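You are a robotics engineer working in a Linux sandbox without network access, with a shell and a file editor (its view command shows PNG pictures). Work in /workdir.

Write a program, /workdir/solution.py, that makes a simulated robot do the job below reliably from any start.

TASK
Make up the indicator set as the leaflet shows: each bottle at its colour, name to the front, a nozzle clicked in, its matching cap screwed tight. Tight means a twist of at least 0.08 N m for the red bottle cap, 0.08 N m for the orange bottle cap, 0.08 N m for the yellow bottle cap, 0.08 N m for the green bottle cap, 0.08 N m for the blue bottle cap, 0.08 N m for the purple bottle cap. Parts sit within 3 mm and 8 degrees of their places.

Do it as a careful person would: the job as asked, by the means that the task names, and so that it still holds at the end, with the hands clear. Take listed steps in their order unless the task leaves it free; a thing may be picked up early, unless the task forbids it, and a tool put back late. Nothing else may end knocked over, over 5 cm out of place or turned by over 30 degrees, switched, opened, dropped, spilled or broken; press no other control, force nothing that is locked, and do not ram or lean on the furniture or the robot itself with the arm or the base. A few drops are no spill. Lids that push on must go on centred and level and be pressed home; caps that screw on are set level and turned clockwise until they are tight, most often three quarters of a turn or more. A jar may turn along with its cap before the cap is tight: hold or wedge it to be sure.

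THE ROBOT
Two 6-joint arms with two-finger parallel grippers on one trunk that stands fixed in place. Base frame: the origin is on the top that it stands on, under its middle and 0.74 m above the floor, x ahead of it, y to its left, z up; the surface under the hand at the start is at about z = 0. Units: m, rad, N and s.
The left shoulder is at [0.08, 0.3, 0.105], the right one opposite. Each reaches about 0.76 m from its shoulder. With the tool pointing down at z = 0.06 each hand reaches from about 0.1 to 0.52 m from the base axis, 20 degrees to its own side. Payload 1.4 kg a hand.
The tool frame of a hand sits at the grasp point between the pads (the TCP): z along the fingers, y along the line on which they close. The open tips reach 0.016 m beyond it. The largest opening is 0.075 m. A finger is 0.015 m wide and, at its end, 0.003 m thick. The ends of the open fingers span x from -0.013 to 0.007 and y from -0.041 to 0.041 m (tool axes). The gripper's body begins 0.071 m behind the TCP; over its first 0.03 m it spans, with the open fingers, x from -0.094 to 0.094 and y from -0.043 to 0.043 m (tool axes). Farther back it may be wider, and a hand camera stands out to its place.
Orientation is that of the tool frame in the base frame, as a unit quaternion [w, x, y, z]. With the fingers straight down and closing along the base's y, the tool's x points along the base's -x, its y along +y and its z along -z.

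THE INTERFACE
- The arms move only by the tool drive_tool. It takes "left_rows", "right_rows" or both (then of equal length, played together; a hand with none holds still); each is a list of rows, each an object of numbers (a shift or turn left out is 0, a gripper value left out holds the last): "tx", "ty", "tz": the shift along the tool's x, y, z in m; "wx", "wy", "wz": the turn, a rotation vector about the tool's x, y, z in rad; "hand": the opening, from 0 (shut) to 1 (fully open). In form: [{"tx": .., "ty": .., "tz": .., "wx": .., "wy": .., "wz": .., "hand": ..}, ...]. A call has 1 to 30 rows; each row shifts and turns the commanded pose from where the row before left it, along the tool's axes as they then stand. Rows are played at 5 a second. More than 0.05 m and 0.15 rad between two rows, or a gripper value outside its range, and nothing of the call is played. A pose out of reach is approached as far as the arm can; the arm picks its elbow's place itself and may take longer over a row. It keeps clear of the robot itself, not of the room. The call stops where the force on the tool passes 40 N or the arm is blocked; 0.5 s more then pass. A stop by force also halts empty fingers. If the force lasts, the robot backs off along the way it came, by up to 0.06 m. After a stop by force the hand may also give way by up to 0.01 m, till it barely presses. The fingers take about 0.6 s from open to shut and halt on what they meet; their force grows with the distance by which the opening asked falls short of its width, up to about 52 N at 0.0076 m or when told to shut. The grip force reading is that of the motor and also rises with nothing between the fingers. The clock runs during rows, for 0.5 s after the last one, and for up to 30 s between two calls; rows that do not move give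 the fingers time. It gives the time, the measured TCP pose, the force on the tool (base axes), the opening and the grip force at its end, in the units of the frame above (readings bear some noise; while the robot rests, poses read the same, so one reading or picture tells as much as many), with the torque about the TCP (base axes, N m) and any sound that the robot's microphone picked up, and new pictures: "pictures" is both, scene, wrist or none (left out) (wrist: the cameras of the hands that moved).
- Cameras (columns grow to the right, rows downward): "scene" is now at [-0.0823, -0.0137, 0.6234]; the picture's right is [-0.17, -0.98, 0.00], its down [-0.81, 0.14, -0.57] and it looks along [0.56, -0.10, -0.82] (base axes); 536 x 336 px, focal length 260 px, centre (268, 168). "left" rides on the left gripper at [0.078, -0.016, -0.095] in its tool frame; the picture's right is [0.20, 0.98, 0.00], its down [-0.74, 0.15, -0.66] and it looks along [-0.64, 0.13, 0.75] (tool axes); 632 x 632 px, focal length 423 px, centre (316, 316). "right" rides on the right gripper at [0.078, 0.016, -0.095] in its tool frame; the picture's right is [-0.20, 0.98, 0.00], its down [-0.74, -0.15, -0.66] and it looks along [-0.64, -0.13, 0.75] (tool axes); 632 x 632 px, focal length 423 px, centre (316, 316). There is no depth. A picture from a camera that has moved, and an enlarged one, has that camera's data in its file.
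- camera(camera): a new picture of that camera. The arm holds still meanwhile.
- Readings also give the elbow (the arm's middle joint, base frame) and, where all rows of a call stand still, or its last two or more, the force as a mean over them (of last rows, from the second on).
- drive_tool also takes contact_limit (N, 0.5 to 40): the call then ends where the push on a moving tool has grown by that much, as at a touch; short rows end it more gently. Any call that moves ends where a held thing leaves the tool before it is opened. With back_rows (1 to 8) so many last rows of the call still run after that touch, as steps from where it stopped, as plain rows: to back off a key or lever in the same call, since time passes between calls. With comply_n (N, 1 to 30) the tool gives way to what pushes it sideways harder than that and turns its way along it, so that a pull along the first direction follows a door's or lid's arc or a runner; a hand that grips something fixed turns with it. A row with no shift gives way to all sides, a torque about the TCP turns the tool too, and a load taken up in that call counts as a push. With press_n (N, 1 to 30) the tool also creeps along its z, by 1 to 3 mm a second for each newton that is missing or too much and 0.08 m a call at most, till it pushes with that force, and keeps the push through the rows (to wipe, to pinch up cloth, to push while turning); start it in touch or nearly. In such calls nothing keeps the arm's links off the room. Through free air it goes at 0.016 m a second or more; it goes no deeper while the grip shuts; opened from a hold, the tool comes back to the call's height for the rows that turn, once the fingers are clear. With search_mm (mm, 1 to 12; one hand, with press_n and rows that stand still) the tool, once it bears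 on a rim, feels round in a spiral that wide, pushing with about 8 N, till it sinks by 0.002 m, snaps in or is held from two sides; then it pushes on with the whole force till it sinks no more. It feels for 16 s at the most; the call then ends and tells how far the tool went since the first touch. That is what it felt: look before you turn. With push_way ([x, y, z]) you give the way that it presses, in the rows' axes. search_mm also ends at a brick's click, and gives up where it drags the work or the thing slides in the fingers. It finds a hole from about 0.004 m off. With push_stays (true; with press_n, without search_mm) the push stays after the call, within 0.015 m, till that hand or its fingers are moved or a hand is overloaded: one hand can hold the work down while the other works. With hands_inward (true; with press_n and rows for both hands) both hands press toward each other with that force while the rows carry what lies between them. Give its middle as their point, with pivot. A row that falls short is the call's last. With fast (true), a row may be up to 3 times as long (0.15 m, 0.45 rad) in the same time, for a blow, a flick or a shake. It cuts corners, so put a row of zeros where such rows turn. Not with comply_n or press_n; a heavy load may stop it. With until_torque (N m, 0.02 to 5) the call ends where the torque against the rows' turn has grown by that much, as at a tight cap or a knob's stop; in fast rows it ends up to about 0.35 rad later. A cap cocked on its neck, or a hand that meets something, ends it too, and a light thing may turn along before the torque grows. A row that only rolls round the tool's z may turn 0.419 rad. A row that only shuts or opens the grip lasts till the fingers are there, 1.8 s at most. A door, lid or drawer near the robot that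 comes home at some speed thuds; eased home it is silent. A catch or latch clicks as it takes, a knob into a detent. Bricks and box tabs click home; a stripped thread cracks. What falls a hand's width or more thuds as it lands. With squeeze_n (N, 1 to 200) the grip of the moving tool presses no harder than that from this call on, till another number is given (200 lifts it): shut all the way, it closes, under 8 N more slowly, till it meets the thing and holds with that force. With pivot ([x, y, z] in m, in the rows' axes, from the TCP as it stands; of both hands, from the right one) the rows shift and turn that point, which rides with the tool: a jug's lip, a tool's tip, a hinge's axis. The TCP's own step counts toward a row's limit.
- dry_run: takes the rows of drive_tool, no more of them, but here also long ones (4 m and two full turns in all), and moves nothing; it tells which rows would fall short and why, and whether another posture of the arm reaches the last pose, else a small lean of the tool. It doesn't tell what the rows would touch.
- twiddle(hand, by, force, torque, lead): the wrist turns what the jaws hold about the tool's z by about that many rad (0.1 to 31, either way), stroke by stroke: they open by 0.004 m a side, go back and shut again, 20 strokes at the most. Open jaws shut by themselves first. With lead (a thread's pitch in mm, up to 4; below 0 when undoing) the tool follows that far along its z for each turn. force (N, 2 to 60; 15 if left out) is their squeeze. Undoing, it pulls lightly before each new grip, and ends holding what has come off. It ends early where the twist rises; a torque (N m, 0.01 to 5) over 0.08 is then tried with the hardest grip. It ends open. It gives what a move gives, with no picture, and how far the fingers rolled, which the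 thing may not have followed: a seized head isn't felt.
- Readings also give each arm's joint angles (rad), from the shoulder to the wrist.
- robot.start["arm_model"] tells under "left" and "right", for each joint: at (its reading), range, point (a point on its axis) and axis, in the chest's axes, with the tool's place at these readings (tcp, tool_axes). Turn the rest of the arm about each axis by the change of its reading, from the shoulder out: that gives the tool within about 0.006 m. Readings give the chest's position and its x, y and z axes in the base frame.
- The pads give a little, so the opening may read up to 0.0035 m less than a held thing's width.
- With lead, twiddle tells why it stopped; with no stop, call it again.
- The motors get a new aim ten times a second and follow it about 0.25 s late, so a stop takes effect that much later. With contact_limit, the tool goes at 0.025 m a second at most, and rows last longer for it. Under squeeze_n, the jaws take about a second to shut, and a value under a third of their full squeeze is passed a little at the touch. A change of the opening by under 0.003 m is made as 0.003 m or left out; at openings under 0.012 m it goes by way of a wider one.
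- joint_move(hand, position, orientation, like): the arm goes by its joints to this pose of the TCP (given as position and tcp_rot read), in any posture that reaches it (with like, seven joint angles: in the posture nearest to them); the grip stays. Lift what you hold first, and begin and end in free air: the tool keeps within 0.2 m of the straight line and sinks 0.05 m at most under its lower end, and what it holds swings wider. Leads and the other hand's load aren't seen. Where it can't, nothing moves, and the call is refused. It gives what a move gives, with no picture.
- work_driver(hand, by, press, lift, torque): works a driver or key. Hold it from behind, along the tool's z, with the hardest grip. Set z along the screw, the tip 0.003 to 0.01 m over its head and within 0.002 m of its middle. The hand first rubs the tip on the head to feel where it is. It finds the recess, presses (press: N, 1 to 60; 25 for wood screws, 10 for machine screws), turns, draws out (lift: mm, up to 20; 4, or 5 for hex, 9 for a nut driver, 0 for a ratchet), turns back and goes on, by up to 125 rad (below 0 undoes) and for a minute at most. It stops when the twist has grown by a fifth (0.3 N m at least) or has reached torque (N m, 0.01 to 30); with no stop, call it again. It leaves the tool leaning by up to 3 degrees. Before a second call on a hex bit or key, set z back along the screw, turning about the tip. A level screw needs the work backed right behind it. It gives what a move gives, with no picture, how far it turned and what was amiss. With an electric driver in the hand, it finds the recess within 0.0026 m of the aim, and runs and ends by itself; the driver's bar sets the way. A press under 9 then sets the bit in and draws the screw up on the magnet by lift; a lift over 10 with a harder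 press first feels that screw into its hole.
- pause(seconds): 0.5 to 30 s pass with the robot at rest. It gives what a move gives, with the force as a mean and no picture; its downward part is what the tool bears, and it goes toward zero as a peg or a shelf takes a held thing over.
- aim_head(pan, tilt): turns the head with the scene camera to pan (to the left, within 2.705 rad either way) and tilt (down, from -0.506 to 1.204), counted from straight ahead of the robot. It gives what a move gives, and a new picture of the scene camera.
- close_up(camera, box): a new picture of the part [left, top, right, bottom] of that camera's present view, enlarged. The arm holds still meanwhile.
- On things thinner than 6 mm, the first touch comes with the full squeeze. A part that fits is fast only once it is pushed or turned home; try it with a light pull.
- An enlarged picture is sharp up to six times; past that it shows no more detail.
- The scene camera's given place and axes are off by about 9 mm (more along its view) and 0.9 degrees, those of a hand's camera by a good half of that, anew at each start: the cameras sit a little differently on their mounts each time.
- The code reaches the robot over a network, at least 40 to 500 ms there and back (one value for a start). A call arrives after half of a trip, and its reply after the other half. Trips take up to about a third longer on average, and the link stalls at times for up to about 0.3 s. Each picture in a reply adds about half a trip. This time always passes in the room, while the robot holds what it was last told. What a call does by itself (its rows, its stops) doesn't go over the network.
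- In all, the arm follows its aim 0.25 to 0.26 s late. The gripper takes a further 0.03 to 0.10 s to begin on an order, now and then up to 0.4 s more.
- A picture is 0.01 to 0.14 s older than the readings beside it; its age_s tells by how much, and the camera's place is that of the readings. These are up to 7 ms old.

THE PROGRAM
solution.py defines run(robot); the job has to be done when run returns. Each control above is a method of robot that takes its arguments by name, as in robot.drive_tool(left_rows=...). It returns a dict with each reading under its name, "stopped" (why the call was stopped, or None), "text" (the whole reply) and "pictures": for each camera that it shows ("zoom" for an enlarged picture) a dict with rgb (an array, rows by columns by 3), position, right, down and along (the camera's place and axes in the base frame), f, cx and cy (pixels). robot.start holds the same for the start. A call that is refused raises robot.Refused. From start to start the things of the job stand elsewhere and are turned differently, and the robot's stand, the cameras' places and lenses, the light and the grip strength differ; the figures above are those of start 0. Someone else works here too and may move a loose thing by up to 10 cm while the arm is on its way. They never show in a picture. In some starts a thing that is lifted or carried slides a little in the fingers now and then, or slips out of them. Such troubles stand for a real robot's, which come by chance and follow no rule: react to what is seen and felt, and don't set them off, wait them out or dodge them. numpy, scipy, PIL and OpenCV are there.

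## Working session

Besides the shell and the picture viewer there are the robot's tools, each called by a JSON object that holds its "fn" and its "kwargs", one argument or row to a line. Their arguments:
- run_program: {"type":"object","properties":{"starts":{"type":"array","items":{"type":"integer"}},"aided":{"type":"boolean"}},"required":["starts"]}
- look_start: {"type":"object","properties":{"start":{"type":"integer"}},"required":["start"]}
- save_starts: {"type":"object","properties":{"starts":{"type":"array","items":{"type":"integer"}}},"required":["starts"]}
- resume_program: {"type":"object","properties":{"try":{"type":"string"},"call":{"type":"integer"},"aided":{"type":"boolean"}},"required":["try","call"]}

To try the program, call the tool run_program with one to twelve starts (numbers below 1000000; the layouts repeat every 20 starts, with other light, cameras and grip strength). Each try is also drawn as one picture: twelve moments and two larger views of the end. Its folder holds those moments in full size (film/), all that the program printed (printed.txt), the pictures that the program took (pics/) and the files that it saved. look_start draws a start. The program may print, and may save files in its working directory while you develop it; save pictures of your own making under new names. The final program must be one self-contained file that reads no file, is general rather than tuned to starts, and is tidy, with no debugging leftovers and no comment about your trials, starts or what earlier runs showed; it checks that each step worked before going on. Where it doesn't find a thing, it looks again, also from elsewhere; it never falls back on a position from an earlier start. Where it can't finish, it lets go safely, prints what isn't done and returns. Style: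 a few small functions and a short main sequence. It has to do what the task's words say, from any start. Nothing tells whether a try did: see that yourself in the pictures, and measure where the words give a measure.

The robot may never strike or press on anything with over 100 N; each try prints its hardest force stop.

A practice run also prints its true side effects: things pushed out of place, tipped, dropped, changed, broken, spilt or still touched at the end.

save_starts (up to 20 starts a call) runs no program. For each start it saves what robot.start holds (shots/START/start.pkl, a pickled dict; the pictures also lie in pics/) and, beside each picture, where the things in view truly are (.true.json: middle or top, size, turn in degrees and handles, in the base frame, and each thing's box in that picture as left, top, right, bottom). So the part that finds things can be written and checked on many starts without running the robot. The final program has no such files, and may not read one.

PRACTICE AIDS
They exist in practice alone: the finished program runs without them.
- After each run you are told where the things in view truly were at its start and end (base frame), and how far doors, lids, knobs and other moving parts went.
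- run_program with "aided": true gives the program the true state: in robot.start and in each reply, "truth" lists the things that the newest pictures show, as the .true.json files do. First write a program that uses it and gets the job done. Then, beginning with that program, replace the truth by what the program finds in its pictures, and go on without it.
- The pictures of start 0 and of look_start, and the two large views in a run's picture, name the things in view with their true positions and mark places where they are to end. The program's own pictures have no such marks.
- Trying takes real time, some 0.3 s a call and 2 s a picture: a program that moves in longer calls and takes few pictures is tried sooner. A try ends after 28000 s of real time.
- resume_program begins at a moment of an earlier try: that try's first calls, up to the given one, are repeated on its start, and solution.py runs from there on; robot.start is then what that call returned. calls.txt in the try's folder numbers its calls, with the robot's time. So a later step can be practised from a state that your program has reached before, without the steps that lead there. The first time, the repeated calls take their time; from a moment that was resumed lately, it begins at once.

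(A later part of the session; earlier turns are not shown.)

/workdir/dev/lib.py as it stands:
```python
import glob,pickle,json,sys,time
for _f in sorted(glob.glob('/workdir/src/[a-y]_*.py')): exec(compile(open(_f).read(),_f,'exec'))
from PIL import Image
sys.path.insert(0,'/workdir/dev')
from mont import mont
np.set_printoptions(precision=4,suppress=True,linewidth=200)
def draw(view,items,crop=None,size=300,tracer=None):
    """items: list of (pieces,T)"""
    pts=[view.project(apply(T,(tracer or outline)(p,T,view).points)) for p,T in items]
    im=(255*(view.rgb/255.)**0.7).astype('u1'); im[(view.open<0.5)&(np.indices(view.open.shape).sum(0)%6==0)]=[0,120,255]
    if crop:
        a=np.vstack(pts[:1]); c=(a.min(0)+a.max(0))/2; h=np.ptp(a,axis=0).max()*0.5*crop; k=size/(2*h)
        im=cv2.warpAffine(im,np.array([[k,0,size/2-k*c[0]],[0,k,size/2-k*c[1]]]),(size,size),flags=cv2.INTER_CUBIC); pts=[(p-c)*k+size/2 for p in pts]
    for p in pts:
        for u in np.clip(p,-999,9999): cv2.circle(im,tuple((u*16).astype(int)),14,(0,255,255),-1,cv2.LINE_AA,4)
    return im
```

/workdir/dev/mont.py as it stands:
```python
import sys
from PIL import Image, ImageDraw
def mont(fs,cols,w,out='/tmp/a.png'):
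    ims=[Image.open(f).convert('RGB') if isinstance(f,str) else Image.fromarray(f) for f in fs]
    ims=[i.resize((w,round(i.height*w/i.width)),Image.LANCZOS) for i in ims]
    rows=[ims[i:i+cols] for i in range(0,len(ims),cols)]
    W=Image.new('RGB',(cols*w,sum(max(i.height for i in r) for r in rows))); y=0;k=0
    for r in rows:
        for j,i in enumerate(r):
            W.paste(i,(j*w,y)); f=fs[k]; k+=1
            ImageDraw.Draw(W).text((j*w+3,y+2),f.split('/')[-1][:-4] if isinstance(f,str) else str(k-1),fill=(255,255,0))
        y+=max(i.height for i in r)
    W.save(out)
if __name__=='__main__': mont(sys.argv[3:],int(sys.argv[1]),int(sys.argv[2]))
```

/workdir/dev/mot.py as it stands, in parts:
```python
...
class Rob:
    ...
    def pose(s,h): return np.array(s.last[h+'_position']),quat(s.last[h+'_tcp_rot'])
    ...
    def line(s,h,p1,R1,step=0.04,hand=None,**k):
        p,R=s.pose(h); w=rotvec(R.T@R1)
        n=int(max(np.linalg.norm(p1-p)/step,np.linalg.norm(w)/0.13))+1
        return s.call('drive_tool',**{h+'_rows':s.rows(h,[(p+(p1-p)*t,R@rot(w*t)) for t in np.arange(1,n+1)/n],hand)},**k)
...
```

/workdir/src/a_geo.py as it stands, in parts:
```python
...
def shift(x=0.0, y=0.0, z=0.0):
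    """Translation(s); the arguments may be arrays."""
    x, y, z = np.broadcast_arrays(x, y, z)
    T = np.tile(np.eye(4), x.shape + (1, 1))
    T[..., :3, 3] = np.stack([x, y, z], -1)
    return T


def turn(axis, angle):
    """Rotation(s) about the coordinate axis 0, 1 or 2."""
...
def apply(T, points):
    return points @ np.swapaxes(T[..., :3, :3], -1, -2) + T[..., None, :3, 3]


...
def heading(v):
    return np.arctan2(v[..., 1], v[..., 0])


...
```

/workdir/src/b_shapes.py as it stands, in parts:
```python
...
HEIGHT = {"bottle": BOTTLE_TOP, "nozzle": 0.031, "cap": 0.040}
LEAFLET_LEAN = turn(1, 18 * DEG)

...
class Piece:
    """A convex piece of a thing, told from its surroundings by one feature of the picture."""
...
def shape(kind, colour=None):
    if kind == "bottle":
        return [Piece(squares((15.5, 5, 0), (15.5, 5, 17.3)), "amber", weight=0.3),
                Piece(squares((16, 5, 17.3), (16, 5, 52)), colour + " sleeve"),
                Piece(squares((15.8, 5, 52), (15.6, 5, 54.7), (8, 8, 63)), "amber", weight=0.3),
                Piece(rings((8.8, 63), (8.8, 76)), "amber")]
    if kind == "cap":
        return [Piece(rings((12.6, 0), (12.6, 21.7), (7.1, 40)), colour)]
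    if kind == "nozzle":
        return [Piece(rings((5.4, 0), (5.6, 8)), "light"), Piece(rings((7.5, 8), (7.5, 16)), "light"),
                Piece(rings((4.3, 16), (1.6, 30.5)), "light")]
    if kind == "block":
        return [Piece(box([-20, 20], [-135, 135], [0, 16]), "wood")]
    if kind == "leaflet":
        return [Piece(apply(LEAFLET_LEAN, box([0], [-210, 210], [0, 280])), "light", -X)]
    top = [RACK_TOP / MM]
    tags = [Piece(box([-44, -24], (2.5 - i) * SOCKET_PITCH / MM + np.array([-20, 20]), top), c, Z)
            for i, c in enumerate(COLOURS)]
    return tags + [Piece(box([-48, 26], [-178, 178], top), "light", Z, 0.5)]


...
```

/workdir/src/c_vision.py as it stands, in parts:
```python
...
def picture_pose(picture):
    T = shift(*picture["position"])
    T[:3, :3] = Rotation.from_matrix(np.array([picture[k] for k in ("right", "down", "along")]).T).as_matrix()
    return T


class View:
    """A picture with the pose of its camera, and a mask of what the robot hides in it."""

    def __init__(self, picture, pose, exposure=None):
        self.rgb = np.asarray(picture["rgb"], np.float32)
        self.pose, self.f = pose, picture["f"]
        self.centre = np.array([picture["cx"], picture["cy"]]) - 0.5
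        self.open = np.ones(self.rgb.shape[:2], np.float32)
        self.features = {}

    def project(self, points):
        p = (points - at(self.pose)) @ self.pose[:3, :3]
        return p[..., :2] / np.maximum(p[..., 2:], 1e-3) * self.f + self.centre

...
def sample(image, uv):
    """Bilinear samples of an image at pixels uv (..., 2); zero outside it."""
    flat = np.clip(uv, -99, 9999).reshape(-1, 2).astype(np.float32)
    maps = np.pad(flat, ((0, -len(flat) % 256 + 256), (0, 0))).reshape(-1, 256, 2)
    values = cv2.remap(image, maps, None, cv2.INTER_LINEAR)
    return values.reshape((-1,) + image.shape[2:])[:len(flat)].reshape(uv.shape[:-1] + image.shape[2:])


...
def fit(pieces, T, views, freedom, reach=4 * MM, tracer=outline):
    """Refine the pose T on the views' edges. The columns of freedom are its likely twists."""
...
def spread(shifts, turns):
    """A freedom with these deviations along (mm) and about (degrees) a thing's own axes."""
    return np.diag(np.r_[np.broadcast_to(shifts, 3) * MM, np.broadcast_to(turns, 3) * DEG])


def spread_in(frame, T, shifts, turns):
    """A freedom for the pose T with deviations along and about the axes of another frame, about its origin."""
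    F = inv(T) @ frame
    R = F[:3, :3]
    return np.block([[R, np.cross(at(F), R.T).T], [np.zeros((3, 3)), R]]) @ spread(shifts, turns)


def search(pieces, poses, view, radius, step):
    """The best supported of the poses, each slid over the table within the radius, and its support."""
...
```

View /tmp/a.png

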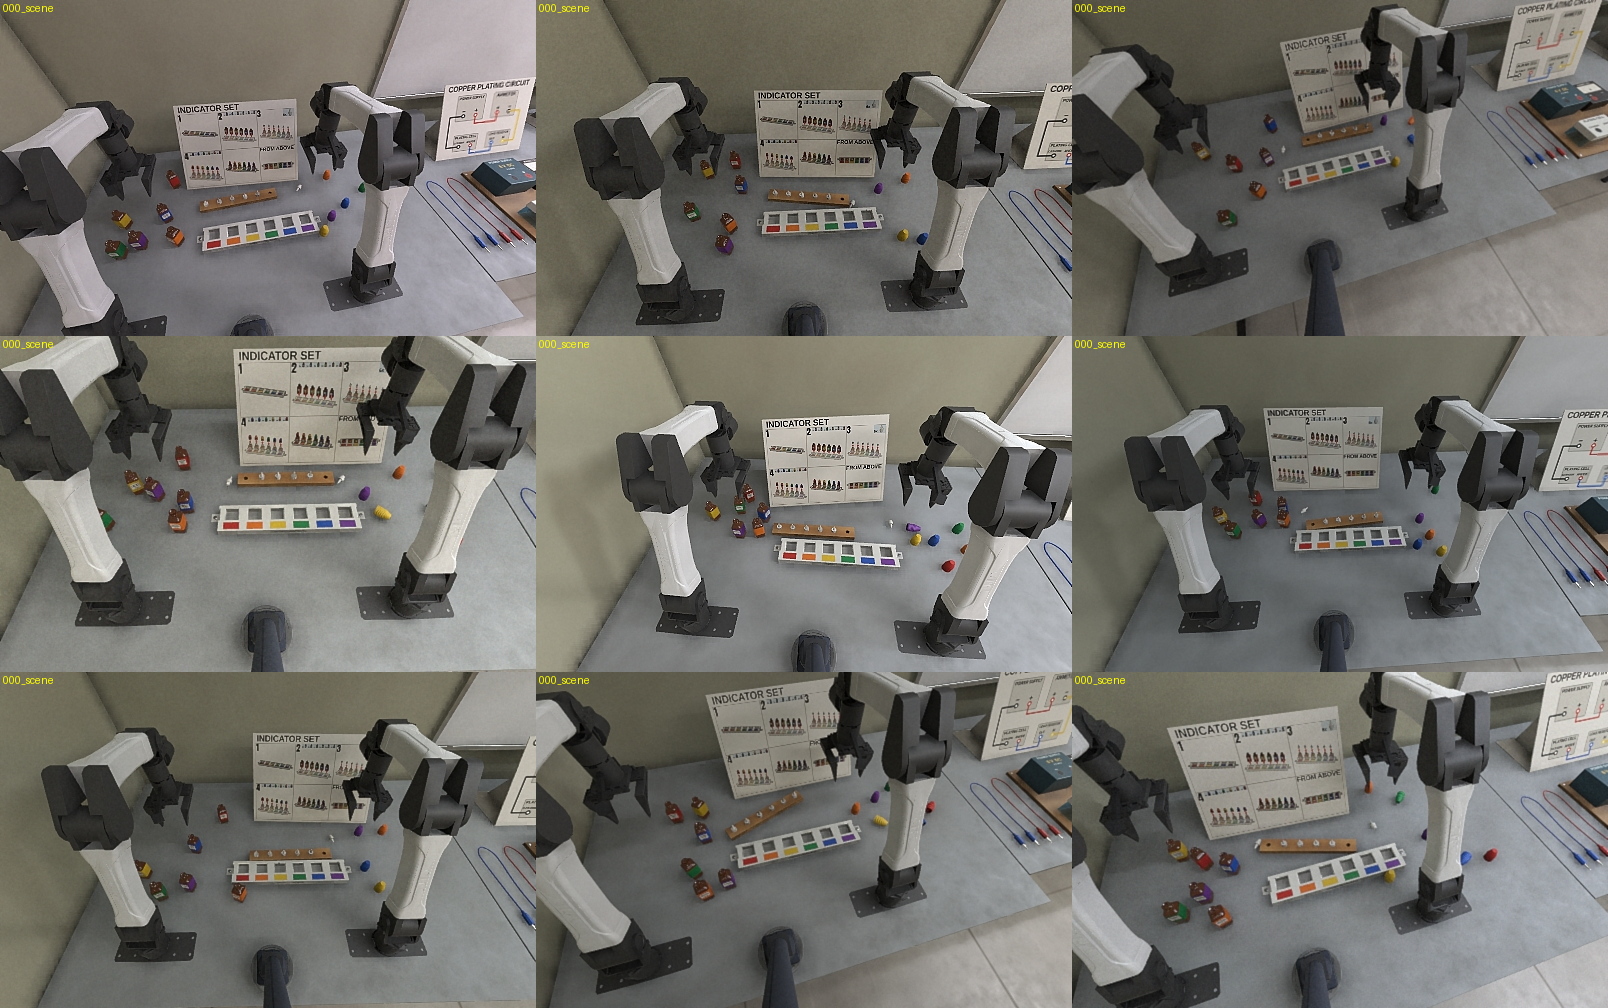

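```bash
cd /workdir; ls runs/003_start5 runs/004_start5 dev; tail -c 5000 runs/004_start5/printed.txt; echo; tail -c 3000 runs/003_start5/printed.txt
```

```text
dev:
ba0.py
cal0.py
cal1.py
cal2.py
col0.py
dims0.py
dims1.py
dims2.py
exp1.py
exp2.py
exp3.py
fing0.py
fing1.py
kin.py
lib.py
mont.py
mot.py
rackfit0.py
vis0.py

runs/003_start5:
pics

runs/004_start5:
calls.txt
film
film.png
pics
printed.txt
solution.py
test.pkl
 1.03] [-0.9, -0.1, 0.2] [0.04, 0.01, -0.01] None
y+1 t=28.7 [ 0.2777 -0.2045  0.1249] [0.23 1.6  1.03] [-0.1, -0.3, -0.7] [0.0, -0.01, 0.04] None
y-1 t=29.8 [ 0.2779 -0.2056  0.1248] [0.23 1.6  0.8 ] [-0.8, 0.2, -0.5] [0.02, 0.0, -0.03] None
y-1 t=30.8 [ 0.2779 -0.2055  0.1248] [0.23 1.6  0.8 ] [0.0, -0.3, 0.0] [0.03, 0.0, 0.0] None
y-1 t=31.9 [ 0.2781 -0.206   0.1248] [0.23 1.6  0.8 ] [-0.2, 1.0, -1.3] [-0.02, 0.02, -0.03] None
y-1 t=32.9 [ 0.2786 -0.2066  0.1249] [0.23 1.6  0.8 ] [0.5, -0.1, 0.0] [0.02, 0.01, -0.03] None
y-1 t=33.9 [ 0.2788 -0.2073  0.1249] [0.23 1.6  0.8 ] [-0.3, -0.3, 0.4] [-0.01, 0.02, 0.01] None
y-1 t=34.9 [ 0.2789 -0.2083  0.1249] [0.23 1.49 0.8 ] [0.2, 0.7, 0.6] [-0.01, -0.02, -0.03] None
y-1 t=36.0 [ 0.2793 -0.2097  0.1251] [0.23 1.49 0.8 ] [0.1, -0.6, -0.4] [-0.03, 0.0, -0.01] None
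y-1 t=37.0 [ 0.2793 -0.2096  0.1251] [0.23 1.49 0.8 ] [-0.2, 0.2, 0.0] [0.01, -0.01, -0.03] None
y-1 t=38.0 [ 0.2793 -0.2111  0.1246] [0.23 1.6  0.8 ] [1.8, 0.3, 1.1] [0.0, 0.0, -0.01] None
y-1 t=39.1 [ 0.2795 -0.2125  0.1247] [0.23 1.6  0.8 ] [0.0, -0.1, -0.6] [0.03, 0.0, -0.05] None
z-1 t=40.1 [ 0.2794 -0.2125  0.1244] [0.23 1.6  0.8 ] [1.6, -0.2, 0.8] [-0.02, -0.02, 0.02] None
z-1 t=41.1 [ 0.2794 -0.2128  0.1235] [0.23 1.6  0.8 ] [0.2, 0.5, 0.2] [-0.05, 0.01, 0.02] None
z-1 t=42.2 [ 0.2794 -0.2124  0.1227] [0.23 1.6  0.8 ] [-0.2, 0.2, 0.2] [0.01, 0.05, 0.01] None
z-1 t=43.2 [ 0.2795 -0.2123  0.1218] [0.23 1.6  0.8 ] [-0.1, -0.1, 0.0] [-0.03, 0.03, 0.0] None
z-1 t=44.2 [ 0.2789 -0.2126  0.1207] [0.23 1.6  0.92] [0.5, 1.0, 0.0] [0.02, 0.03, -0.01] None
z-1 t=45.3 [ 0.2788 -0.2129  0.1198] [0.23 1.72 0.92] [0.6, 0.4, 0.1] [0.0, -0.01, 0.04] None
z-1 t=46.3 [ 0.2794 -0.2126  0.1187] [0.23 1.49 0.92] [1.0, 0.7, -0.7] [0.02, 0.02, 0.01] None
z-1 t=47.3 [ 0.2793 -0.213   0.1175] [0.23 1.49 0.92] [-0.4, 0.9, -0.1] [0.03, 0.01, 0.01] None
z-1 t=48.4 [ 0.2794 -0.2129  0.1173] [0.23 1.49 0.92] [0.5, 0.9, -0.2] [0.01, -0.02, 0.02] None
z-1 t=49.4 [ 0.2795 -0.2125  0.116 ] [0.23 1.49 0.92] [0.8, 0.0, -0.1] [0.01, 0.0, 0.02] None
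z+2 t=50.4 [ 0.2791 -0.2127  0.1162] [0.23 1.6  0.92] [0.4, -1.0, -0.3] [0.03, 0.01, -0.01] None
z+2 t=51.5 [ 0.2784 -0.2129  0.1173] [0.23 1.72 0.92] [0.4, -0.4, -0.5] [-0.04, -0.02, -0.02] None
z+2 t=52.5 [ 0.2791 -0.2131  0.1194] [0.23 1.72 0.8 ] [0.7, 0.8, 0.4] [-0.03, 0.01, 0.03] None
z+2 t=53.6 [ 0.2789 -0.2132  0.1211] [0.23 1.72 0.8 ] [0.0, 0.1, -0.6] [-0.01, 0.02, -0.03] None
z+2 t=54.6 [ 0.2791 -0.213   0.1238] [0.23 1.72 0.8 ] [-1.0, -0.6, -0.7] [-0.01, -0.02, 0.01] None
z+2 t=55.6 [ 0.2779 -0.2129  0.1249] [0.11 1.83 0.92] [-0.5, 0.0, -0.6] [-0.01, 0.01, 0.0] None
z+2 t=56.7 [ 0.279  -0.2129  0.1276] [0.11 1.72 0.8 ] [-1.0, -0.5, 0.2] [0.01, 0.01, 0.0] None
z+2 t=57.7 [ 0.2788 -0.2132  0.1291] [0.11 1.72 0.92] [0.0, 1.0, 0.7] [-0.01, 0.0, -0.01] None
z+2 t=58.8 [ 0.2794 -0.2127  0.1316] [0.11 1.6  0.8 ] [-0.1, 0.1, -1.0] [-0.02, -0.01, -0.02] None
z+2 t=59.8 [ 0.2794 -0.2132  0.134 ] [0.11 1.6  0.8 ] [-0.7, 1.0, -0.9] [-0.05, -0.01, -0.01] None
wz t=60.8 [ 0.2792 -0.2129  0.1346] [0.23 1.6  0.57] [0.1, -1.4, -0.3] [-0.03, -0.02, -0.04] None
wz t=61.8 [ 0.2796 -0.2127  0.1348] [0.23 1.6  0.11] [-1.3, -0.8, -1.8] [0.02, -0.02, 0.01] None
wz t=62.9 [ 0.28   -0.2128  0.1348] [ 0.23  1.49 -0.46] [-0.1, 0.3, 0.5] [0.02, -0.02, 0.03] None
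wz t=63.9 [ 0.28   -0.2124  0.1347] [ 0.23  1.49 -1.15] [1.6, 0.4, 1.1] [-0.01, 0.02, 0.0] None
wz t=65.0 [ 0.2798 -0.2122  0.1348] [ 0.23  1.49 -1.6 ] [1.1, -0.5, -0.3] [-0.01, 0.0, -0.01] None
-wz t=66.0 [ 0.2798 -0.2125  0.1348] [ 0.23  1.49 -1.49] [-0.4, 0.1, 0.0] [-0.01, 0.0, -0.02] None
-wz t=67.0 [ 0.2798 -0.2127  0.1348] [ 0.23  1.49 -1.15] [0.7, -0.1, -1.0] [-0.02, -0.01, 0.0] None
-wz t=68.1 [ 0.28   -0.2127  0.135 ] [ 0.23  1.49 -0.46] [0.6, 0.4, 0.0] [0.01, 0.02, -0.01] None
-wz t=69.1 [ 0.28   -0.2132  0.1351] [ 0.23  1.49 -0.23] [0.7, 0.5, 0.3] [0.0, 0.01, -0.01] None
-wz t=70.2 [ 0.2797 -0.2126  0.135 ] [0.23 1.49 0.46] [-0.1, -0.3, -0.7] [0.0, -0.01, 0.03] None
wx t=71.2 [ 0.2796 -0.2126  0.135 ] [-0.11  1.49  0.69] [-0.3, -0.5, -0.4] [0.02, 0.01, 0.01] None
wx t=72.2 [ 0.2796 -0.2131  0.1349] [-0.46  1.37  0.92] [-1.2, -0.8, -0.4] [0.02, 0.01, -0.01] None
wx t=73.2 [ 0.2793 -0.2125  0.1347] [-1.15  1.26  0.8 ] [-0.4, -0.6, -0.2] [0.03, 0.01, 0.01] None
wx t=74.2 [ 0.2794 -0.213   0.1351] [-1.83  1.6   0.92] [1.8, 0.0, 0.5] [-0.01, -0.01, 0.03] None
wx t=75.3 [ 0.2794 -0.2135  0.1348] [-2.29  1.6   1.03] [-2.5, -0.5, -1.1] [0.03, 0.02, 0.01] None
-wx t=76.3 [ 0.2797 -0.2131  0.1348] [-2.18  1.49  1.03] [0.0, 0.4, -0.3] [-0.03, 0.0, 0.01] None
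-wx t=77.4 [ 0.2799 -0.2133  0.1349] [-1.72  1.6   0.92] [-0.1, -0.5, 0.8] [-0.01, 0.0, 0.01] None
-wx t=78.4 [ 0.2798 -0.2132  0.1351] [-1.15  1.83  0.92] [0.7, 0.0, -0.3] [-0.04, 0.02, -0.02] None
-wx t=79.4 [ 0.2798 -0.2131  0.135 ] [-0.69  1.6   0.8 ] [-0.7, 0.2, -0.4] [-0.01, -0.01, -0.02] None
-wx t=80.5 [ 0.2801 -0.2132  0.135 ] [0.   1.72 0.69] [1.2, 0.6, -0.5] [0.0, -0.03, -0.05] None
tail: cannot open 'runs/003_start5/printed.txt' for reading: No such file or directory
```

```bash
cd /workdir; cat > /tmp/t.py <<'E'
import sys; sys.path.insert(0,'/workdir/dev')
from lib import *
for s in range(20):
    th={}
    for f in glob.glob(f'/workdir/shots/{s}/pics/*.true.json'):
        for t in json.load(open(f))['things']: th[(t['name'],tuple(t['centre']))]=t
    n=lambda k:sum(k in a for a,_ in th)
    print(s,n('dropper bottle'),n('cap'),n('dropper nozzle'),[int((t['yaw']+90+180)%360-180) for (a,_),t in th.items() if 'dropper bottle' in a],{a for a,_ in th if not any(k in a for k in('dropper','cap','leaflet','nozzle'))})
E
python3 /tmp/t.py
```

```text
0 6 2 4 [-71, -1, 13, 25, 8, 24] set()
1 6 5 1 [-56, -32, 157, -5, 30, -1] set()
2 6 4 1 [3, -44, 121, 22, -6, -103] set()
3 6 5 3 [-9, -127, 26, 2, -136, 22] set()
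4 6 3 6 [6, -3, 28, 156, 6, -24] set()
5 6 6 1 [18, 27, 14, 41, 5, 24] {'blue test lead'}
6 6 6 1 [38, -65, 155, 13, 64, -4] set()
7 6 5 1 [-11, -14, 26, -9, 9, 146] set()
8 6 4 1 [21, -24, -7, 23, -14, -12] set()
9 6 5 1 [1, 15, 140, 122, 7, 6] set()
10 6 6 4 [-140, 17, 4, 0, -22, -3] set()
11 4 5 1 [-27, 71, 21, -19] set()
12 6 4 5 [1, 97, -49, 35, 100, 4] set()
13 6 6 2 [-7, 101, -33, -115, -18, 28] set()
14 6 5 2 [31, -13, -3, -1, 80, 160] set()
15 6 5 1 [9, 19, 30, 1, -34, -17] {'blue test lead'}
16 6 4 3 [-6, 23, -5, -13, 178, -91] set()
17 6 5 2 [11, -25, 12, 27, -107, -26] set()
18 5 6 2 [11, 3, 31, -20, 30] {'blue test lead'}
19 6 4 6 [27, -84, 14, -5, -39, 117] set()
```

```bash
cd /workdir; sed -i 's/LEAFLET_LEAN = turn(1, 18 \* DEG)/LEAFLET_LEAN = turn(1, 20 * DEG)/; s/\[-210, 210\], \[0, 280\]/[-210, 210], [0, 282]/' src/b_shapes.py; sed -i 's/def __init__(self, picture, pose, exposure=None)/def __init__(self, picture, pose)/' src/c_vision.py
cat > dev/scene0.py <<'E'
from lib import *
ims=[]
for s in range(20):
    st=pickle.load(open(f'/workdir/shots/{s}/start.pkl','rb')); p=st['pictures']['scene']
    th={t['name']:t for t in json.load(open(f'/workdir/shots/{s}/pics/000_scene.true.json'))['things']}
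    v=View(p,picture_pose(p)); t0=time.time()
    sh=shape('rack'); T,sc=search(sh[:6],[shift(0.24,-0.06)@turn(2,a*DEG) for a in (-4,0,4)],v,0.2,0.007)
    f=fit(sh[:6],T,[v],spread([10,10,0],[0,0,3]),10*MM); R=f.pose
    f2=fit(sh,R,[v],spread_in(v.pose,R,6,0.6),4*MM)
    v.pose=R@inv(f2.pose)@v.pose
    L,sl=search(shape('leaflet'),[shift(0.44,y)@turn(2,a*DEG) for a in range(-20,21,5) for y in (-0.22,0.02)],v,0.13,0.01)
    fl=fit(shape('leaflet'),L,[v],spread([10,10,2],[0,1,3]),15*MM)
    B,sb=search(shape('block'),[shift(0.35,-0.08)@turn(2,a*DEG) for a in range(-30,31,5)],v,0.2,0.008)
    fb=fit(shape('block'),B,[v],spread([10,10,2],[0,0,3]),8*MM)
    tl=th['leaflet']; tb=th['nozzle block']
    print(s,'rack',at(R)[:2].round(3),round(heading(R[:3,0])/DEG,1),round(f2.score,2),'| leaf',round(sl,2),round(fl.score,2),((at(fl.pose@shift(0.0965))-tl['centre'])[:2]*1000).round(),round(heading(fl.pose[:3,0])/DEG-tl['yaw']-90),tl['yaw']+90,'| block',round(sb,2),round(fb.score,2),((at(fb.pose)-tb['centre'])[:2]*1000).round(),round(heading(fb.pose[:3,0])/DEG-tb['yaw']-90),round(time.time()-t0,1))
    im=draw(v,[(sh,R),(shape('leaflet'),fl.pose),(shape('block'),fb.pose)])
    for y in (0.5,0.6,0.7):
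        a,b=v.project(np.array([[0.1,y,0],[0.7,y,0]])).astype(int); cv2.line(im,tuple(a),tuple(b),(255,0,0),1)
    ims.append(im)
mont(ims,4,460)
E
cd dev; python3 scene0.py
```

```text
0 rack [ 0.235 -0.151] -0.1 0.95 | leaf 0.64 0.68 [13. 10.] -1 -3.0 | block 0.69 0.86 [ 6. 11.] 0 0.7
1 rack [ 0.262 -0.051] 0.3 0.95 | leaf 0.61 0.72 [-15.  10.] 0 -4.0 | block 0.69 0.89 [-19.  11.] 0 0.6
2 rack [ 0.288 -0.078] -0.6 0.94 | leaf 0.62 0.69 [ 15. -21.] 0 -3.0 | block 0.82 0.89 [ 10. -17.] 0 0.6
3 rack [ 0.283 -0.124] -0.9 0.91 | leaf 0.65 0.71 [  6. -15.] -1 3.0 | block 0.77 0.88 [  4. -15.] -1 0.6Traceback (most recent call last):
  File "/workdir/dev/scene0.py", line 15, in <module>
    tl=th['leaflet']; tb=th['nozzle block']
                         ~~^^^^^^^^^^^^^^^^
KeyError: 'nozzle block'
```

View /tmp/a.png

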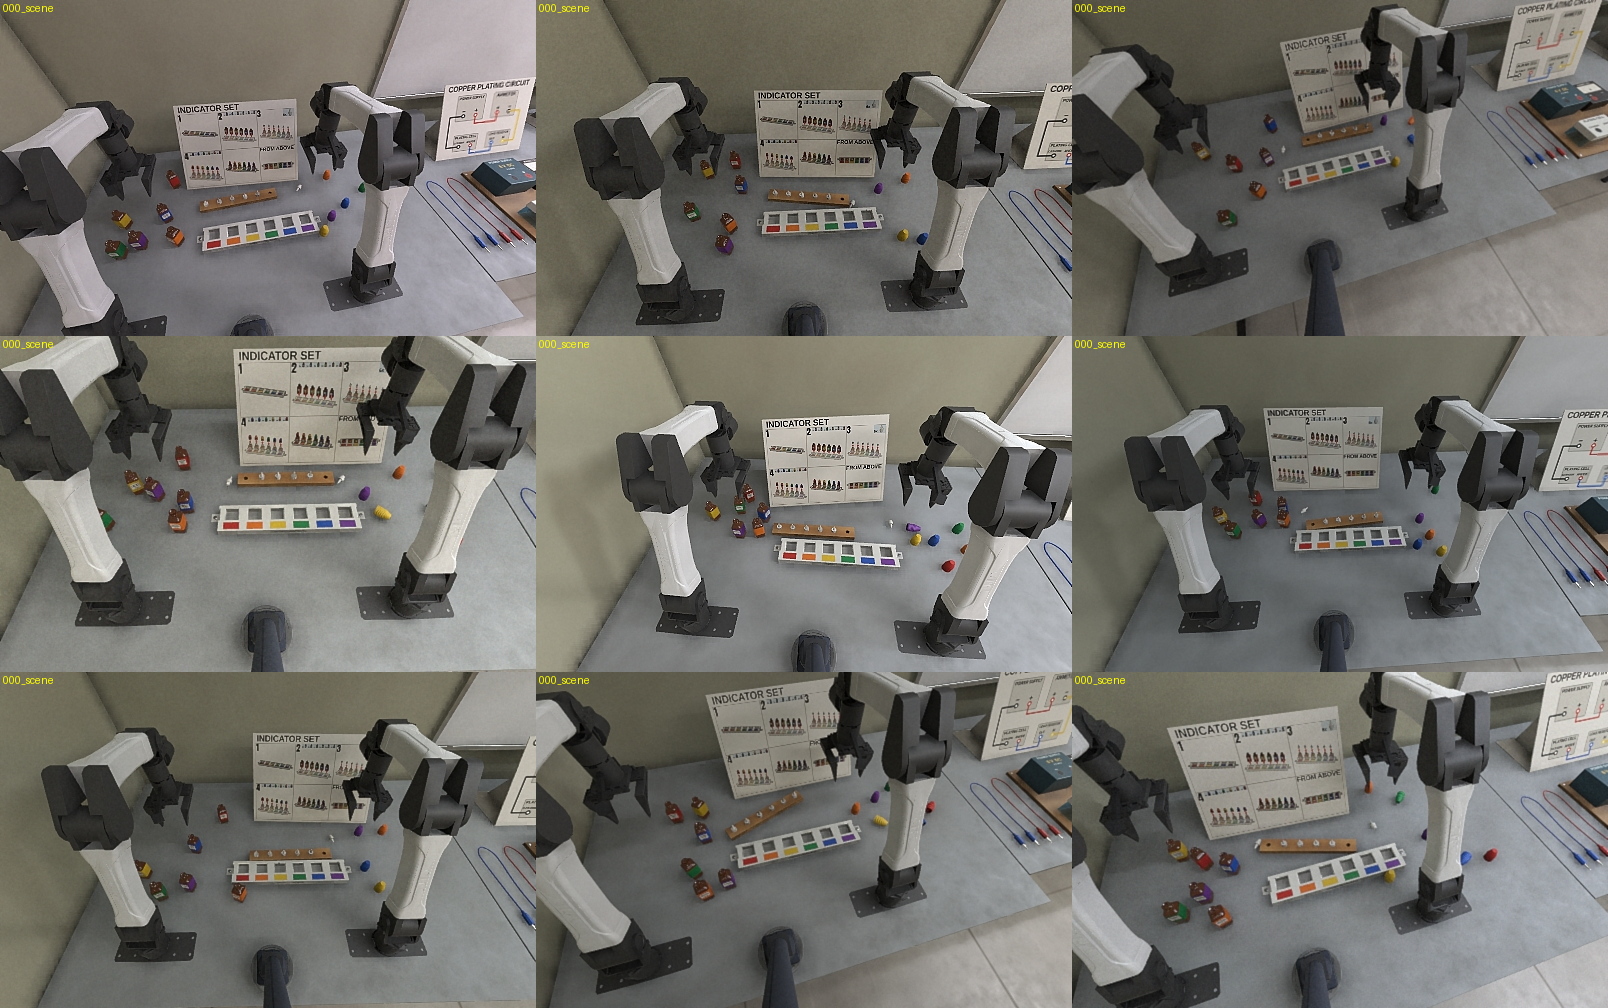

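```bash
cd /workdir/dev; sed -i "s/tb=th\['nozzle block'\]/tb=th.get('nozzle block',dict(centre=[0,0,0],yaw=0))/" scene0.py; python3 scene0.py
```

```text
0 rack [ 0.235 -0.151] -0.1 0.95 | leaf 0.64 0.68 [13. 10.] -1 -3.0 | block 0.69 0.86 [ 6. 11.] 0 0.6
1 rack [ 0.262 -0.051] 0.3 0.95 | leaf 0.61 0.72 [-15.  10.] 0 -4.0 | block 0.69 0.89 [-19.  11.] 0 0.6
2 rack [ 0.288 -0.078] -0.6 0.94 | leaf 0.62 0.69 [ 15. -21.] 0 -3.0 | block 0.82 0.89 [ 10. -17.] 0 0.6
3 rack [ 0.283 -0.124] -0.9 0.91 | leaf 0.65 0.71 [  6. -15.] -1 3.0 | block 0.77 0.88 [  4. -15.] -1 0.6
4 rack [ 0.274 -0.061] 0.2 0.93 | leaf 0.6 0.52 [112.   9.] -4 0.0 | block 0.82 0.91 [394. -60.] -90 0.6
5 rack [ 0.27  -0.017] -0.6 0.95 | leaf 0.65 0.71 [-3. -8.] 0 -9.0 | block 0.8 0.88 [-9. -8.] -1 0.6
6 rack [ 0.285 -0.072] 0.4 0.93 | leaf 0.67 0.74 [12. -7.] 1 8.0 | block 0.77 0.88 [ 7. -9.] 0 0.6
7 rack [ 0.284 -0.055] 0.1 0.94 | leaf 0.77 0.7 [10.  9.] 0 -1.0 | block 0.64 0.77 [5. 8.] 0 0.6
8 rack [ 0.282 -0.07 ] 0.6 0.91 | leaf 0.61 0.69 [ 7. -7.] 1 -3.0 | block 0.61 0.76 [ 8. -9.] 0 0.6
9 rack [ 0.282 -0.104] -0.3 0.94 | leaf 0.61 0.66 [9. 8.] -1 1.0 | block 0.73 0.82 [5. 9.] 0 0.6Traceback (most recent call last):
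  File "/workdir/dev/scene0.py", line 15, in <module>
    tl=th['leaflet']; tb=th.get('nozzle block',dict(centre=[0,0,0],yaw=0))
       ~~^^^^^^^^^^^
KeyError: 'leaflet'
```

View /tmp/a.png

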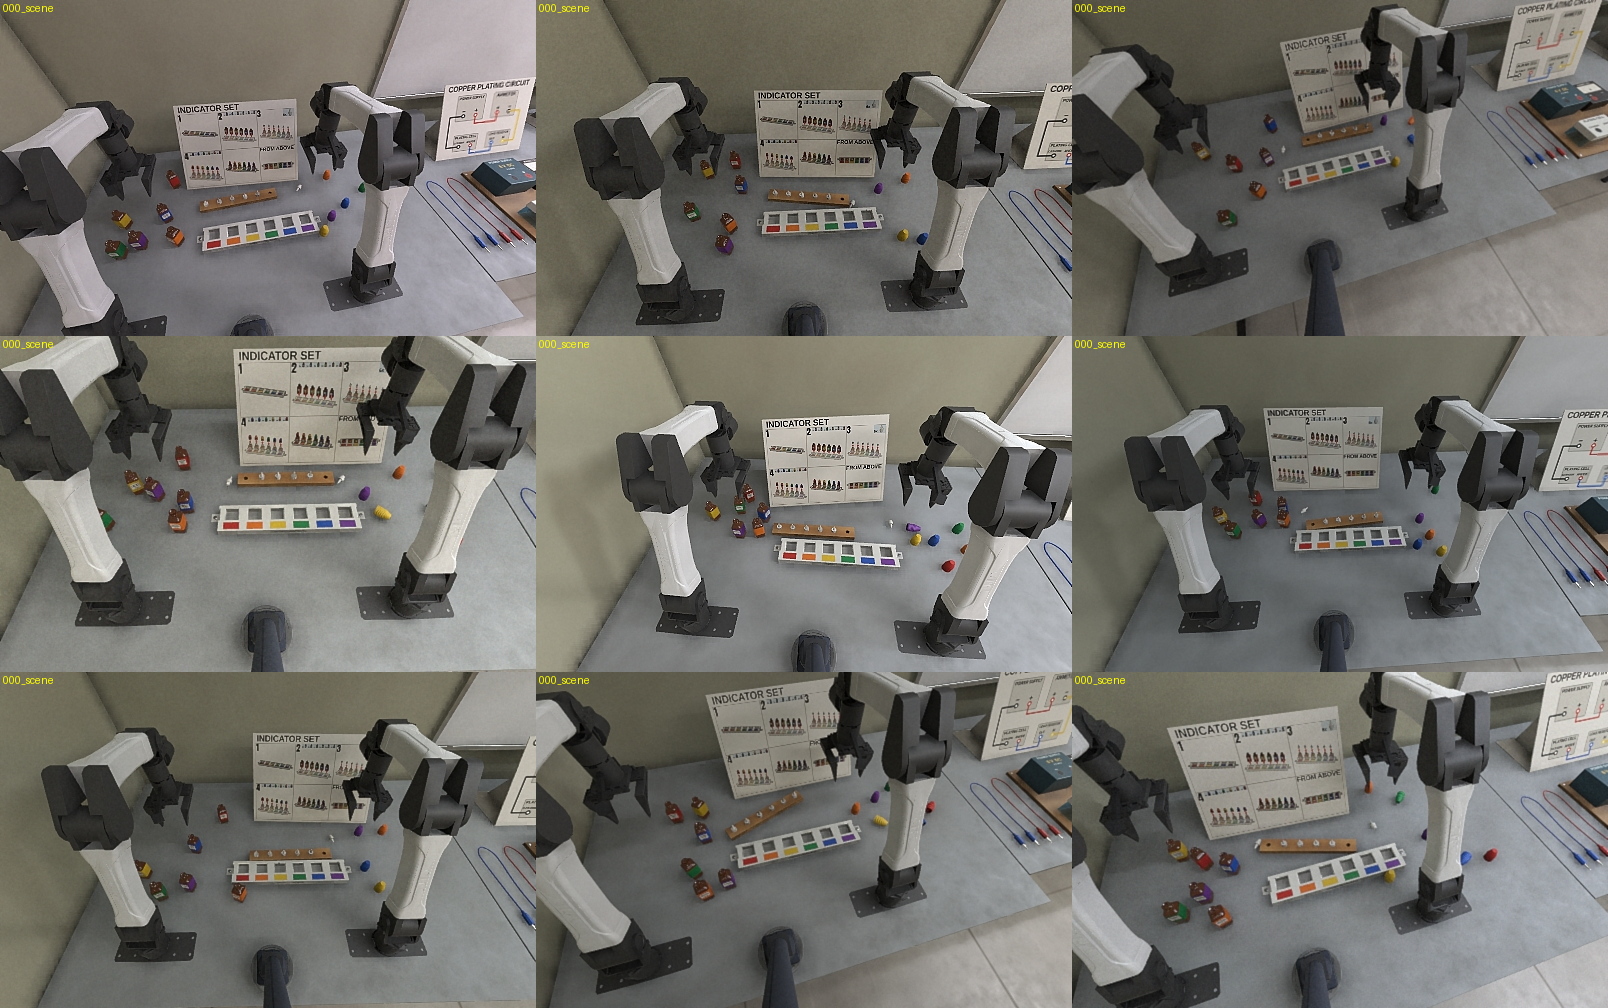

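```bash
cd /workdir/dev; cat >> lib.py <<'E'
def truth(s):
    th={}
    for f in glob.glob(f'/workdir/shots/{s}/pics/*.true.json'):
        for t in json.load(open(f))['things']: th[(t['name'],tuple(t['centre']))]=t
    return list(th.values())
E
sed -i "s/^    th={t.*/    th={t['name']:t for t in truth(s)}/; s/tl=th\['leaflet'\]/tl=th.get('leaflet',dict(centre=[0,0,0],yaw=0))/" scene0.py; python3 scene0.py | tail -11
```

```text
9 rack [ 0.282 -0.104] -0.3 0.94 | leaf 0.61 0.66 [9. 8.] -1 1.0 | block 0.73 0.82 [5. 9.] 0 0.6
10 rack [ 0.234 -0.119] -0.5 0.93 | leaf 0.59 0.63 [536. -10.] -96 90 | block 0.8 0.84 [332. -66.] -108 0.6
11 rack [ 0.243 -0.008] -0.7 0.92 | leaf 0.63 0.57 [145.  27.] -3 -3.0 | block 0.74 0.88 [16.  3.] 0 0.6
12 rack [ 0.232 -0.064] -0.5 0.95 | leaf 0.58 0.48 [112.   6.] 6 -1.0 | block 0.68 0.82 [380. -26.] -108 0.6
13 rack [ 0.273 -0.05 ] -0.0 0.95 | leaf 0.72 0.66 [ 3. 17.] 2 2.0 | block 0.71 0.84 [-6. 12.] 0 0.6
14 rack [ 0.277 -0.053] -0.2 0.93 | leaf 0.7 0.69 [1. 9.] -1 9.0 | block 0.79 0.88 [-2.  9.] 0 0.5
15 rack [ 0.283 -0.028] 0.1 0.92 | leaf 0.62 0.64 [ 12. -15.] 4 -8.0 | block 0.82 0.89 [  2. -17.] 0 0.6
16 rack [ 0.182 -0.114] 0.7 0.92 | leaf 0.69 0.71 [17.  2.] -2 3.0 | block 0.72 0.84 [5. 1.] 0 0.6
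17 rack [ 0.234 -0.111] -0.5 0.9 | leaf 0.6 0.65 [ 8. -4.] 0 -2.0 | block 0.67 0.84 [3. 0.] -1 0.6
18 rack [0.229 0.024] 0.6 0.91 | leaf 0.66 0.5 [123. -21.] -3 3.0 | block 0.89 0.93 [ -0. -13.] 1 0.6
19 rack [ 0.244 -0.061] -0.3 0.94 | leaf 0.77 0.73 [ 539. -158.] -84 90 | block 0.78 0.84 [323. -91.] -100 0.6
```

View /tmp/a.png

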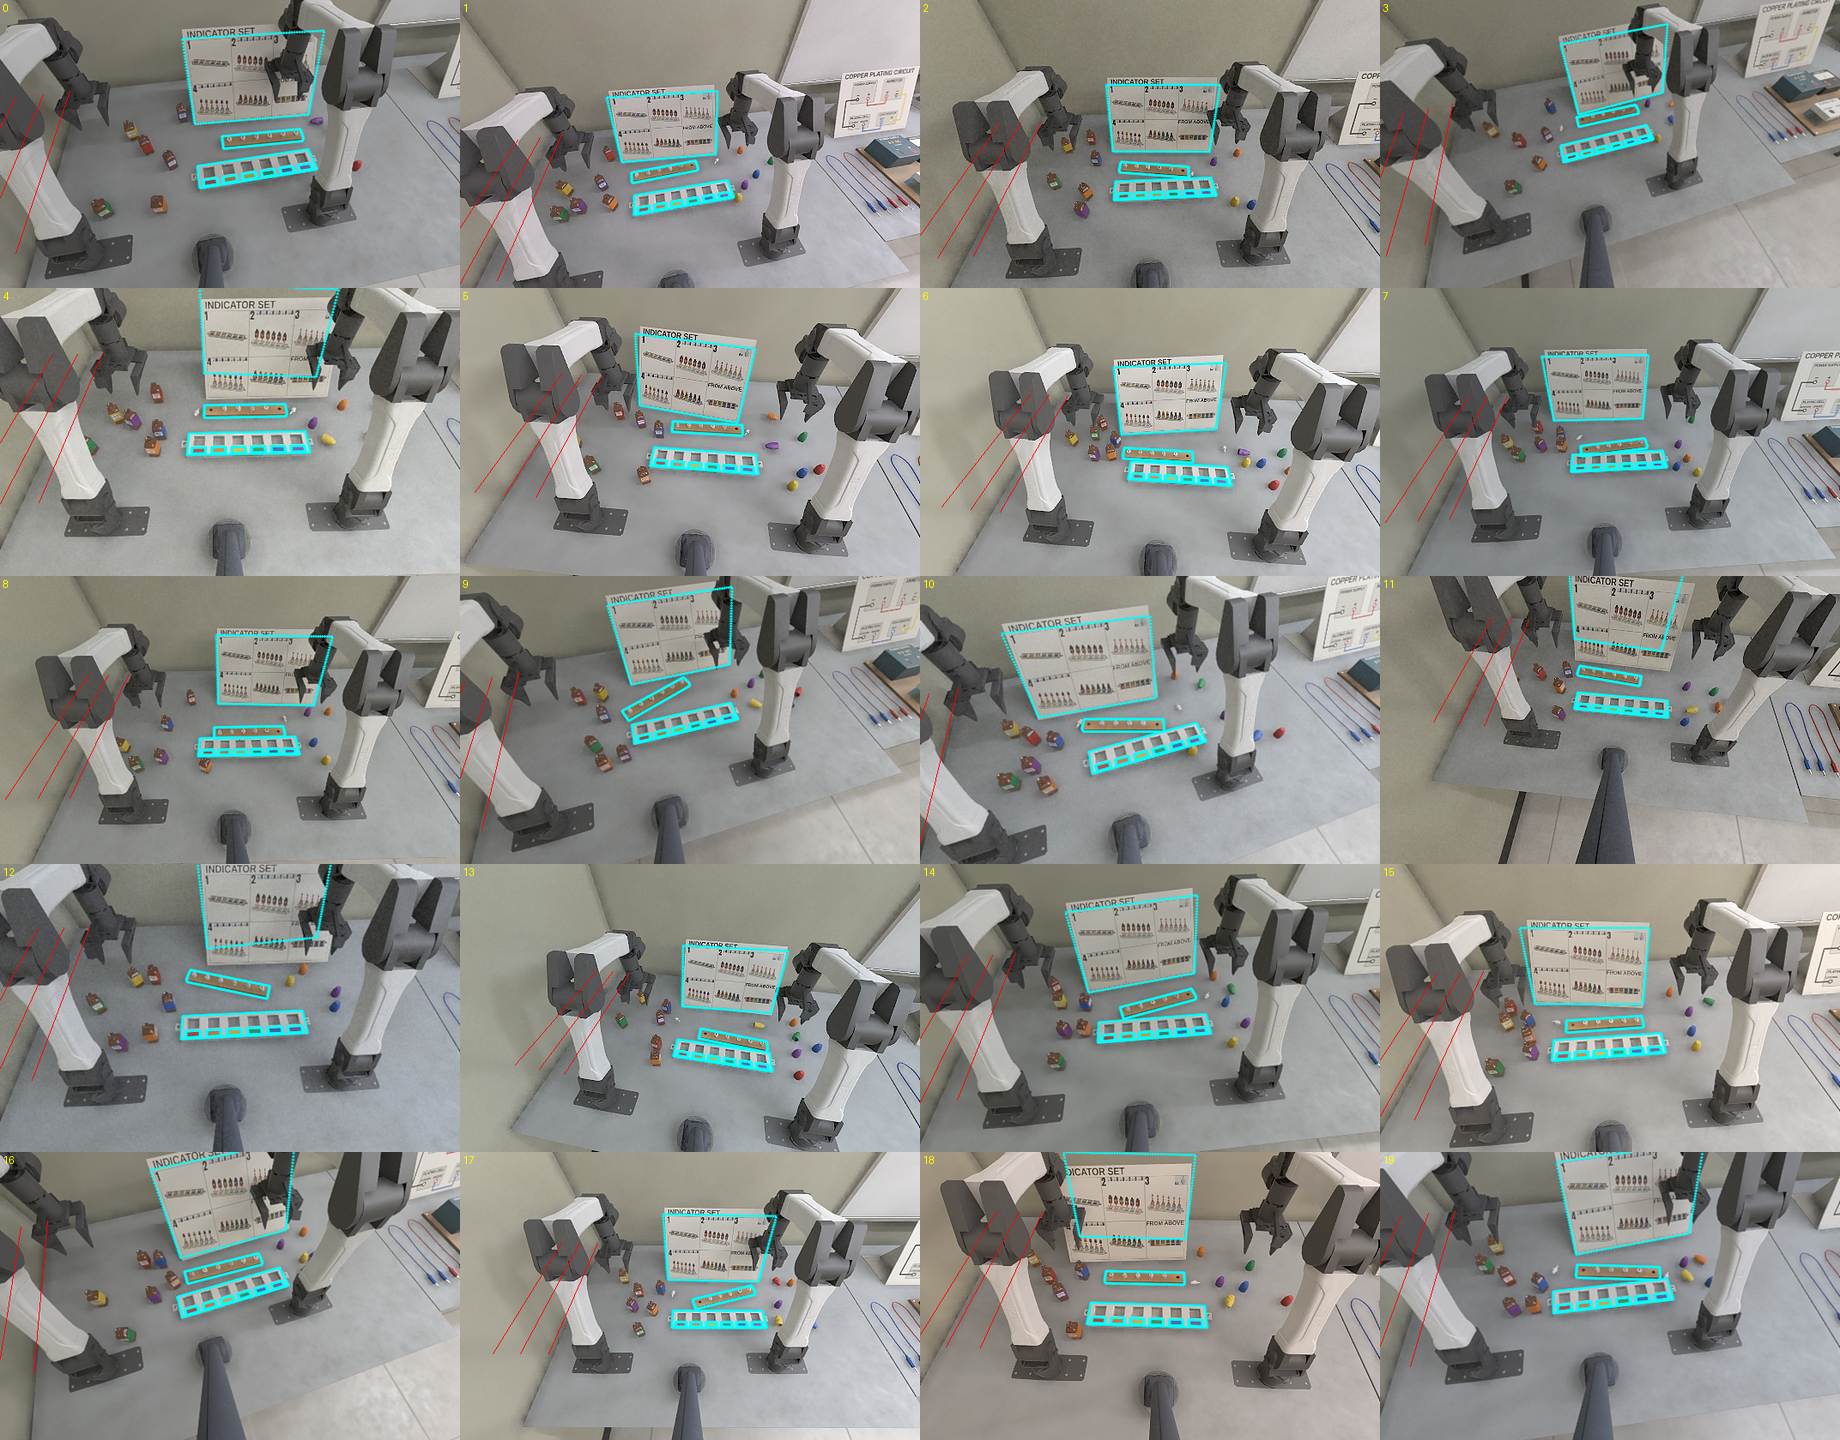

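```bash
cd /workdir/dev; cat > scene1.py <<'E'
from lib import *
V=[]
for s in range(20):
    st=pickle.load(open(f'/workdir/shots/{s}/start.pkl','rb')); p=st['pictures']['scene']
    th={t['name']:t for t in truth(s)}
    v=View(p,picture_pose(p))
    sh=shape('rack'); T,sc=search(sh[:6],[shift(0.24,-0.06)@turn(2,a*DEG) for a in (-4,0,4)],v,0.2,0.007)
    f=fit(sh[:6],T,[v],spread([10,10,0],[0,0,3]),10*MM); R=f.pose
    f2=fit(sh,R,[v],spread_in(v.pose,R,6,0.6),4*MM)
    v.pose=R@inv(f2.pose)@v.pose
    V.append((s,v,R,th))
pickle.dump([(s,v.pose,R) for s,v,R,th in V],open('/tmp/racks.pkl','wb'))
for ln,L in [(20,282),(15,275),(20,300),(15,290),(10,270),(10,285),(25,300),(20,310),(15,305)]:
    sh=[Piece(apply(turn(1,ln*DEG),box([0],[-210,210],[0,L])),'light',-X)]; out=[]
    for s,v,R,th in V:
        if 'leaflet' not in th: continue
        t=th['leaflet']; T=shift(*t['centre'][:2])@turn(2,(t['yaw']+90)*DEG)@shift(-0.09)
        T,_=search(sh,[T],v,0.03,0.006)
        f=fit(sh,T,[v],spread([10,10,2],[0,0.3,3]),10*MM); out.append([f.score,*(at(f.pose@shift(0.0965))-t['centre'])[:2]*1000])
    print(ln,L,np.median(out,0).round(2))
# wall foot: table/wall boundary by chroma along y at several x
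for s,v,R,th in V:
    ys=np.arange(0.3,0.8,0.004); best=[]
    for x in (-0.1,-0.05,0.0,0.05,0.1,0.15):
        c=sample(cv2.GaussianBlur(v.rgb,(0,0),1),v.project(np.c_[0*ys+x,ys,0*ys])); ch=np.log((c[:,1]+1)/(c[:,2]+1)); ok=c.min(1)>45
        d=(np.roll(ch,-3)-np.roll(ch,3))*np.roll(ok,-5)*np.roll(ok,5)*ok; d[:5]=0;d[-5:]=0
        if d.max()>0.06: best.append(round(ys[d.argmax()]-R[1,3],3))
    print(s,at(R)[:2].round(3),best,'max bottle y',max(t['centre'][1] for t in truth(s) if 'dropper bottle' in t['name'])-R[1,3].round(3))
E
python3 scene1.py
```

```text
20 282 [ 0.68  7.38 -2.37]
15 275 [ 0.58  6.83 -3.24]
20 300 [ 0.77 15.65 -1.2 ]
15 290 [ 0.63  7.24 -5.64]
10 270 [ 0.56  7.32 -3.87]
10 285 [ 0.56  6.8  -3.53]
25 300 [ 0.79  8.58 -1.47]
20 310 [ 0.76  7.   -2.68]
15 305 [ 0.72 15.77 -2.55]
0 [ 0.235 -0.151] [np.float64(0.603), np.float64(0.615), np.float64(0.619)] max bottle y 0.42300000000000004
1 [ 0.262 -0.051] [np.float64(0.611), np.float64(0.607)] max bottle y 0.418
2 [ 0.288 -0.078] [np.float64(0.606), np.float64(0.598), np.float64(0.594)] max bottle y 0.41500000000000004
3 [ 0.283 -0.124] [np.float64(0.6), np.float64(0.604), np.float64(0.596), np.float64(0.596)] max bottle y 0.446
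4 [ 0.274 -0.061] [np.float64(0.609), np.float64(0.601), np.float64(0.609)] max bottle y 0.463
5 [ 0.27  -0.017] [np.float64(0.613), np.float64(0.621), np.float64(0.617), np.float64(0.617), np.float64(0.613)] max bottle y 0.466
6 [ 0.285 -0.072] [np.float64(0.604), np.float64(0.6), np.float64(0.6), np.float64(0.6), np.float64(0.6)] max bottle y 0.44
7 [ 0.284 -0.055] [np.float64(0.603), np.float64(0.603), np.float64(0.603), np.float64(0.607)] max bottle y 0.434
8 [ 0.282 -0.07 ] [np.float64(0.594), np.float64(0.594), np.float64(0.594), np.float64(0.59), np.float64(0.59)] max bottle y 0.463
9 [ 0.282 -0.104] [np.float64(0.62), np.float64(0.608), np.float64(0.608)] max bottle y 0.334
10 [ 0.234 -0.119] [] max bottle y 0.40199999999999997
11 [ 0.243 -0.008] [np.float64(0.608), np.float64(0.608), np.float64(0.604), np.float64(0.608), np.float64(0.612), np.float64(0.612)] max bottle y 0.341
12 [ 0.232 -0.064] [np.float64(0.604), np.float64(0.6), np.float64(0.612)] max bottle y 0.432
13 [ 0.273 -0.05 ] [np.float64(0.606), np.float64(0.602), np.float64(0.61), np.float64(0.606), np.float64(0.606)] max bottle y 0.417
14 [ 0.277 -0.053] [np.float64(0.601), np.float64(0.605), np.float64(0.605)] max bottle y 0.33
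15 [ 0.283 -0.028] [np.float64(0.596), np.float64(0.596)] max bottle y 0.36300000000000004
16 [ 0.182 -0.114] [np.float64(0.61), np.float64(0.614), np.float64(0.606), np.float64(0.61), np.float64(0.61)] max bottle y 0.411
17 [ 0.234 -0.111] [np.float64(0.599), np.float64(0.595), np.float64(0.595), np.float64(0.591), np.float64(0.595), np.float64(0.595)] max bottle y 0.409
18 [0.229 0.024] [np.float64(0.596), np.float64(0.596), np.float64(0.596)] max bottle y 0.428
19 [ 0.244 -0.061] [np.float64(0.597), np.float64(0.601), np.float64(0.601)] max bottle y 0.389
```

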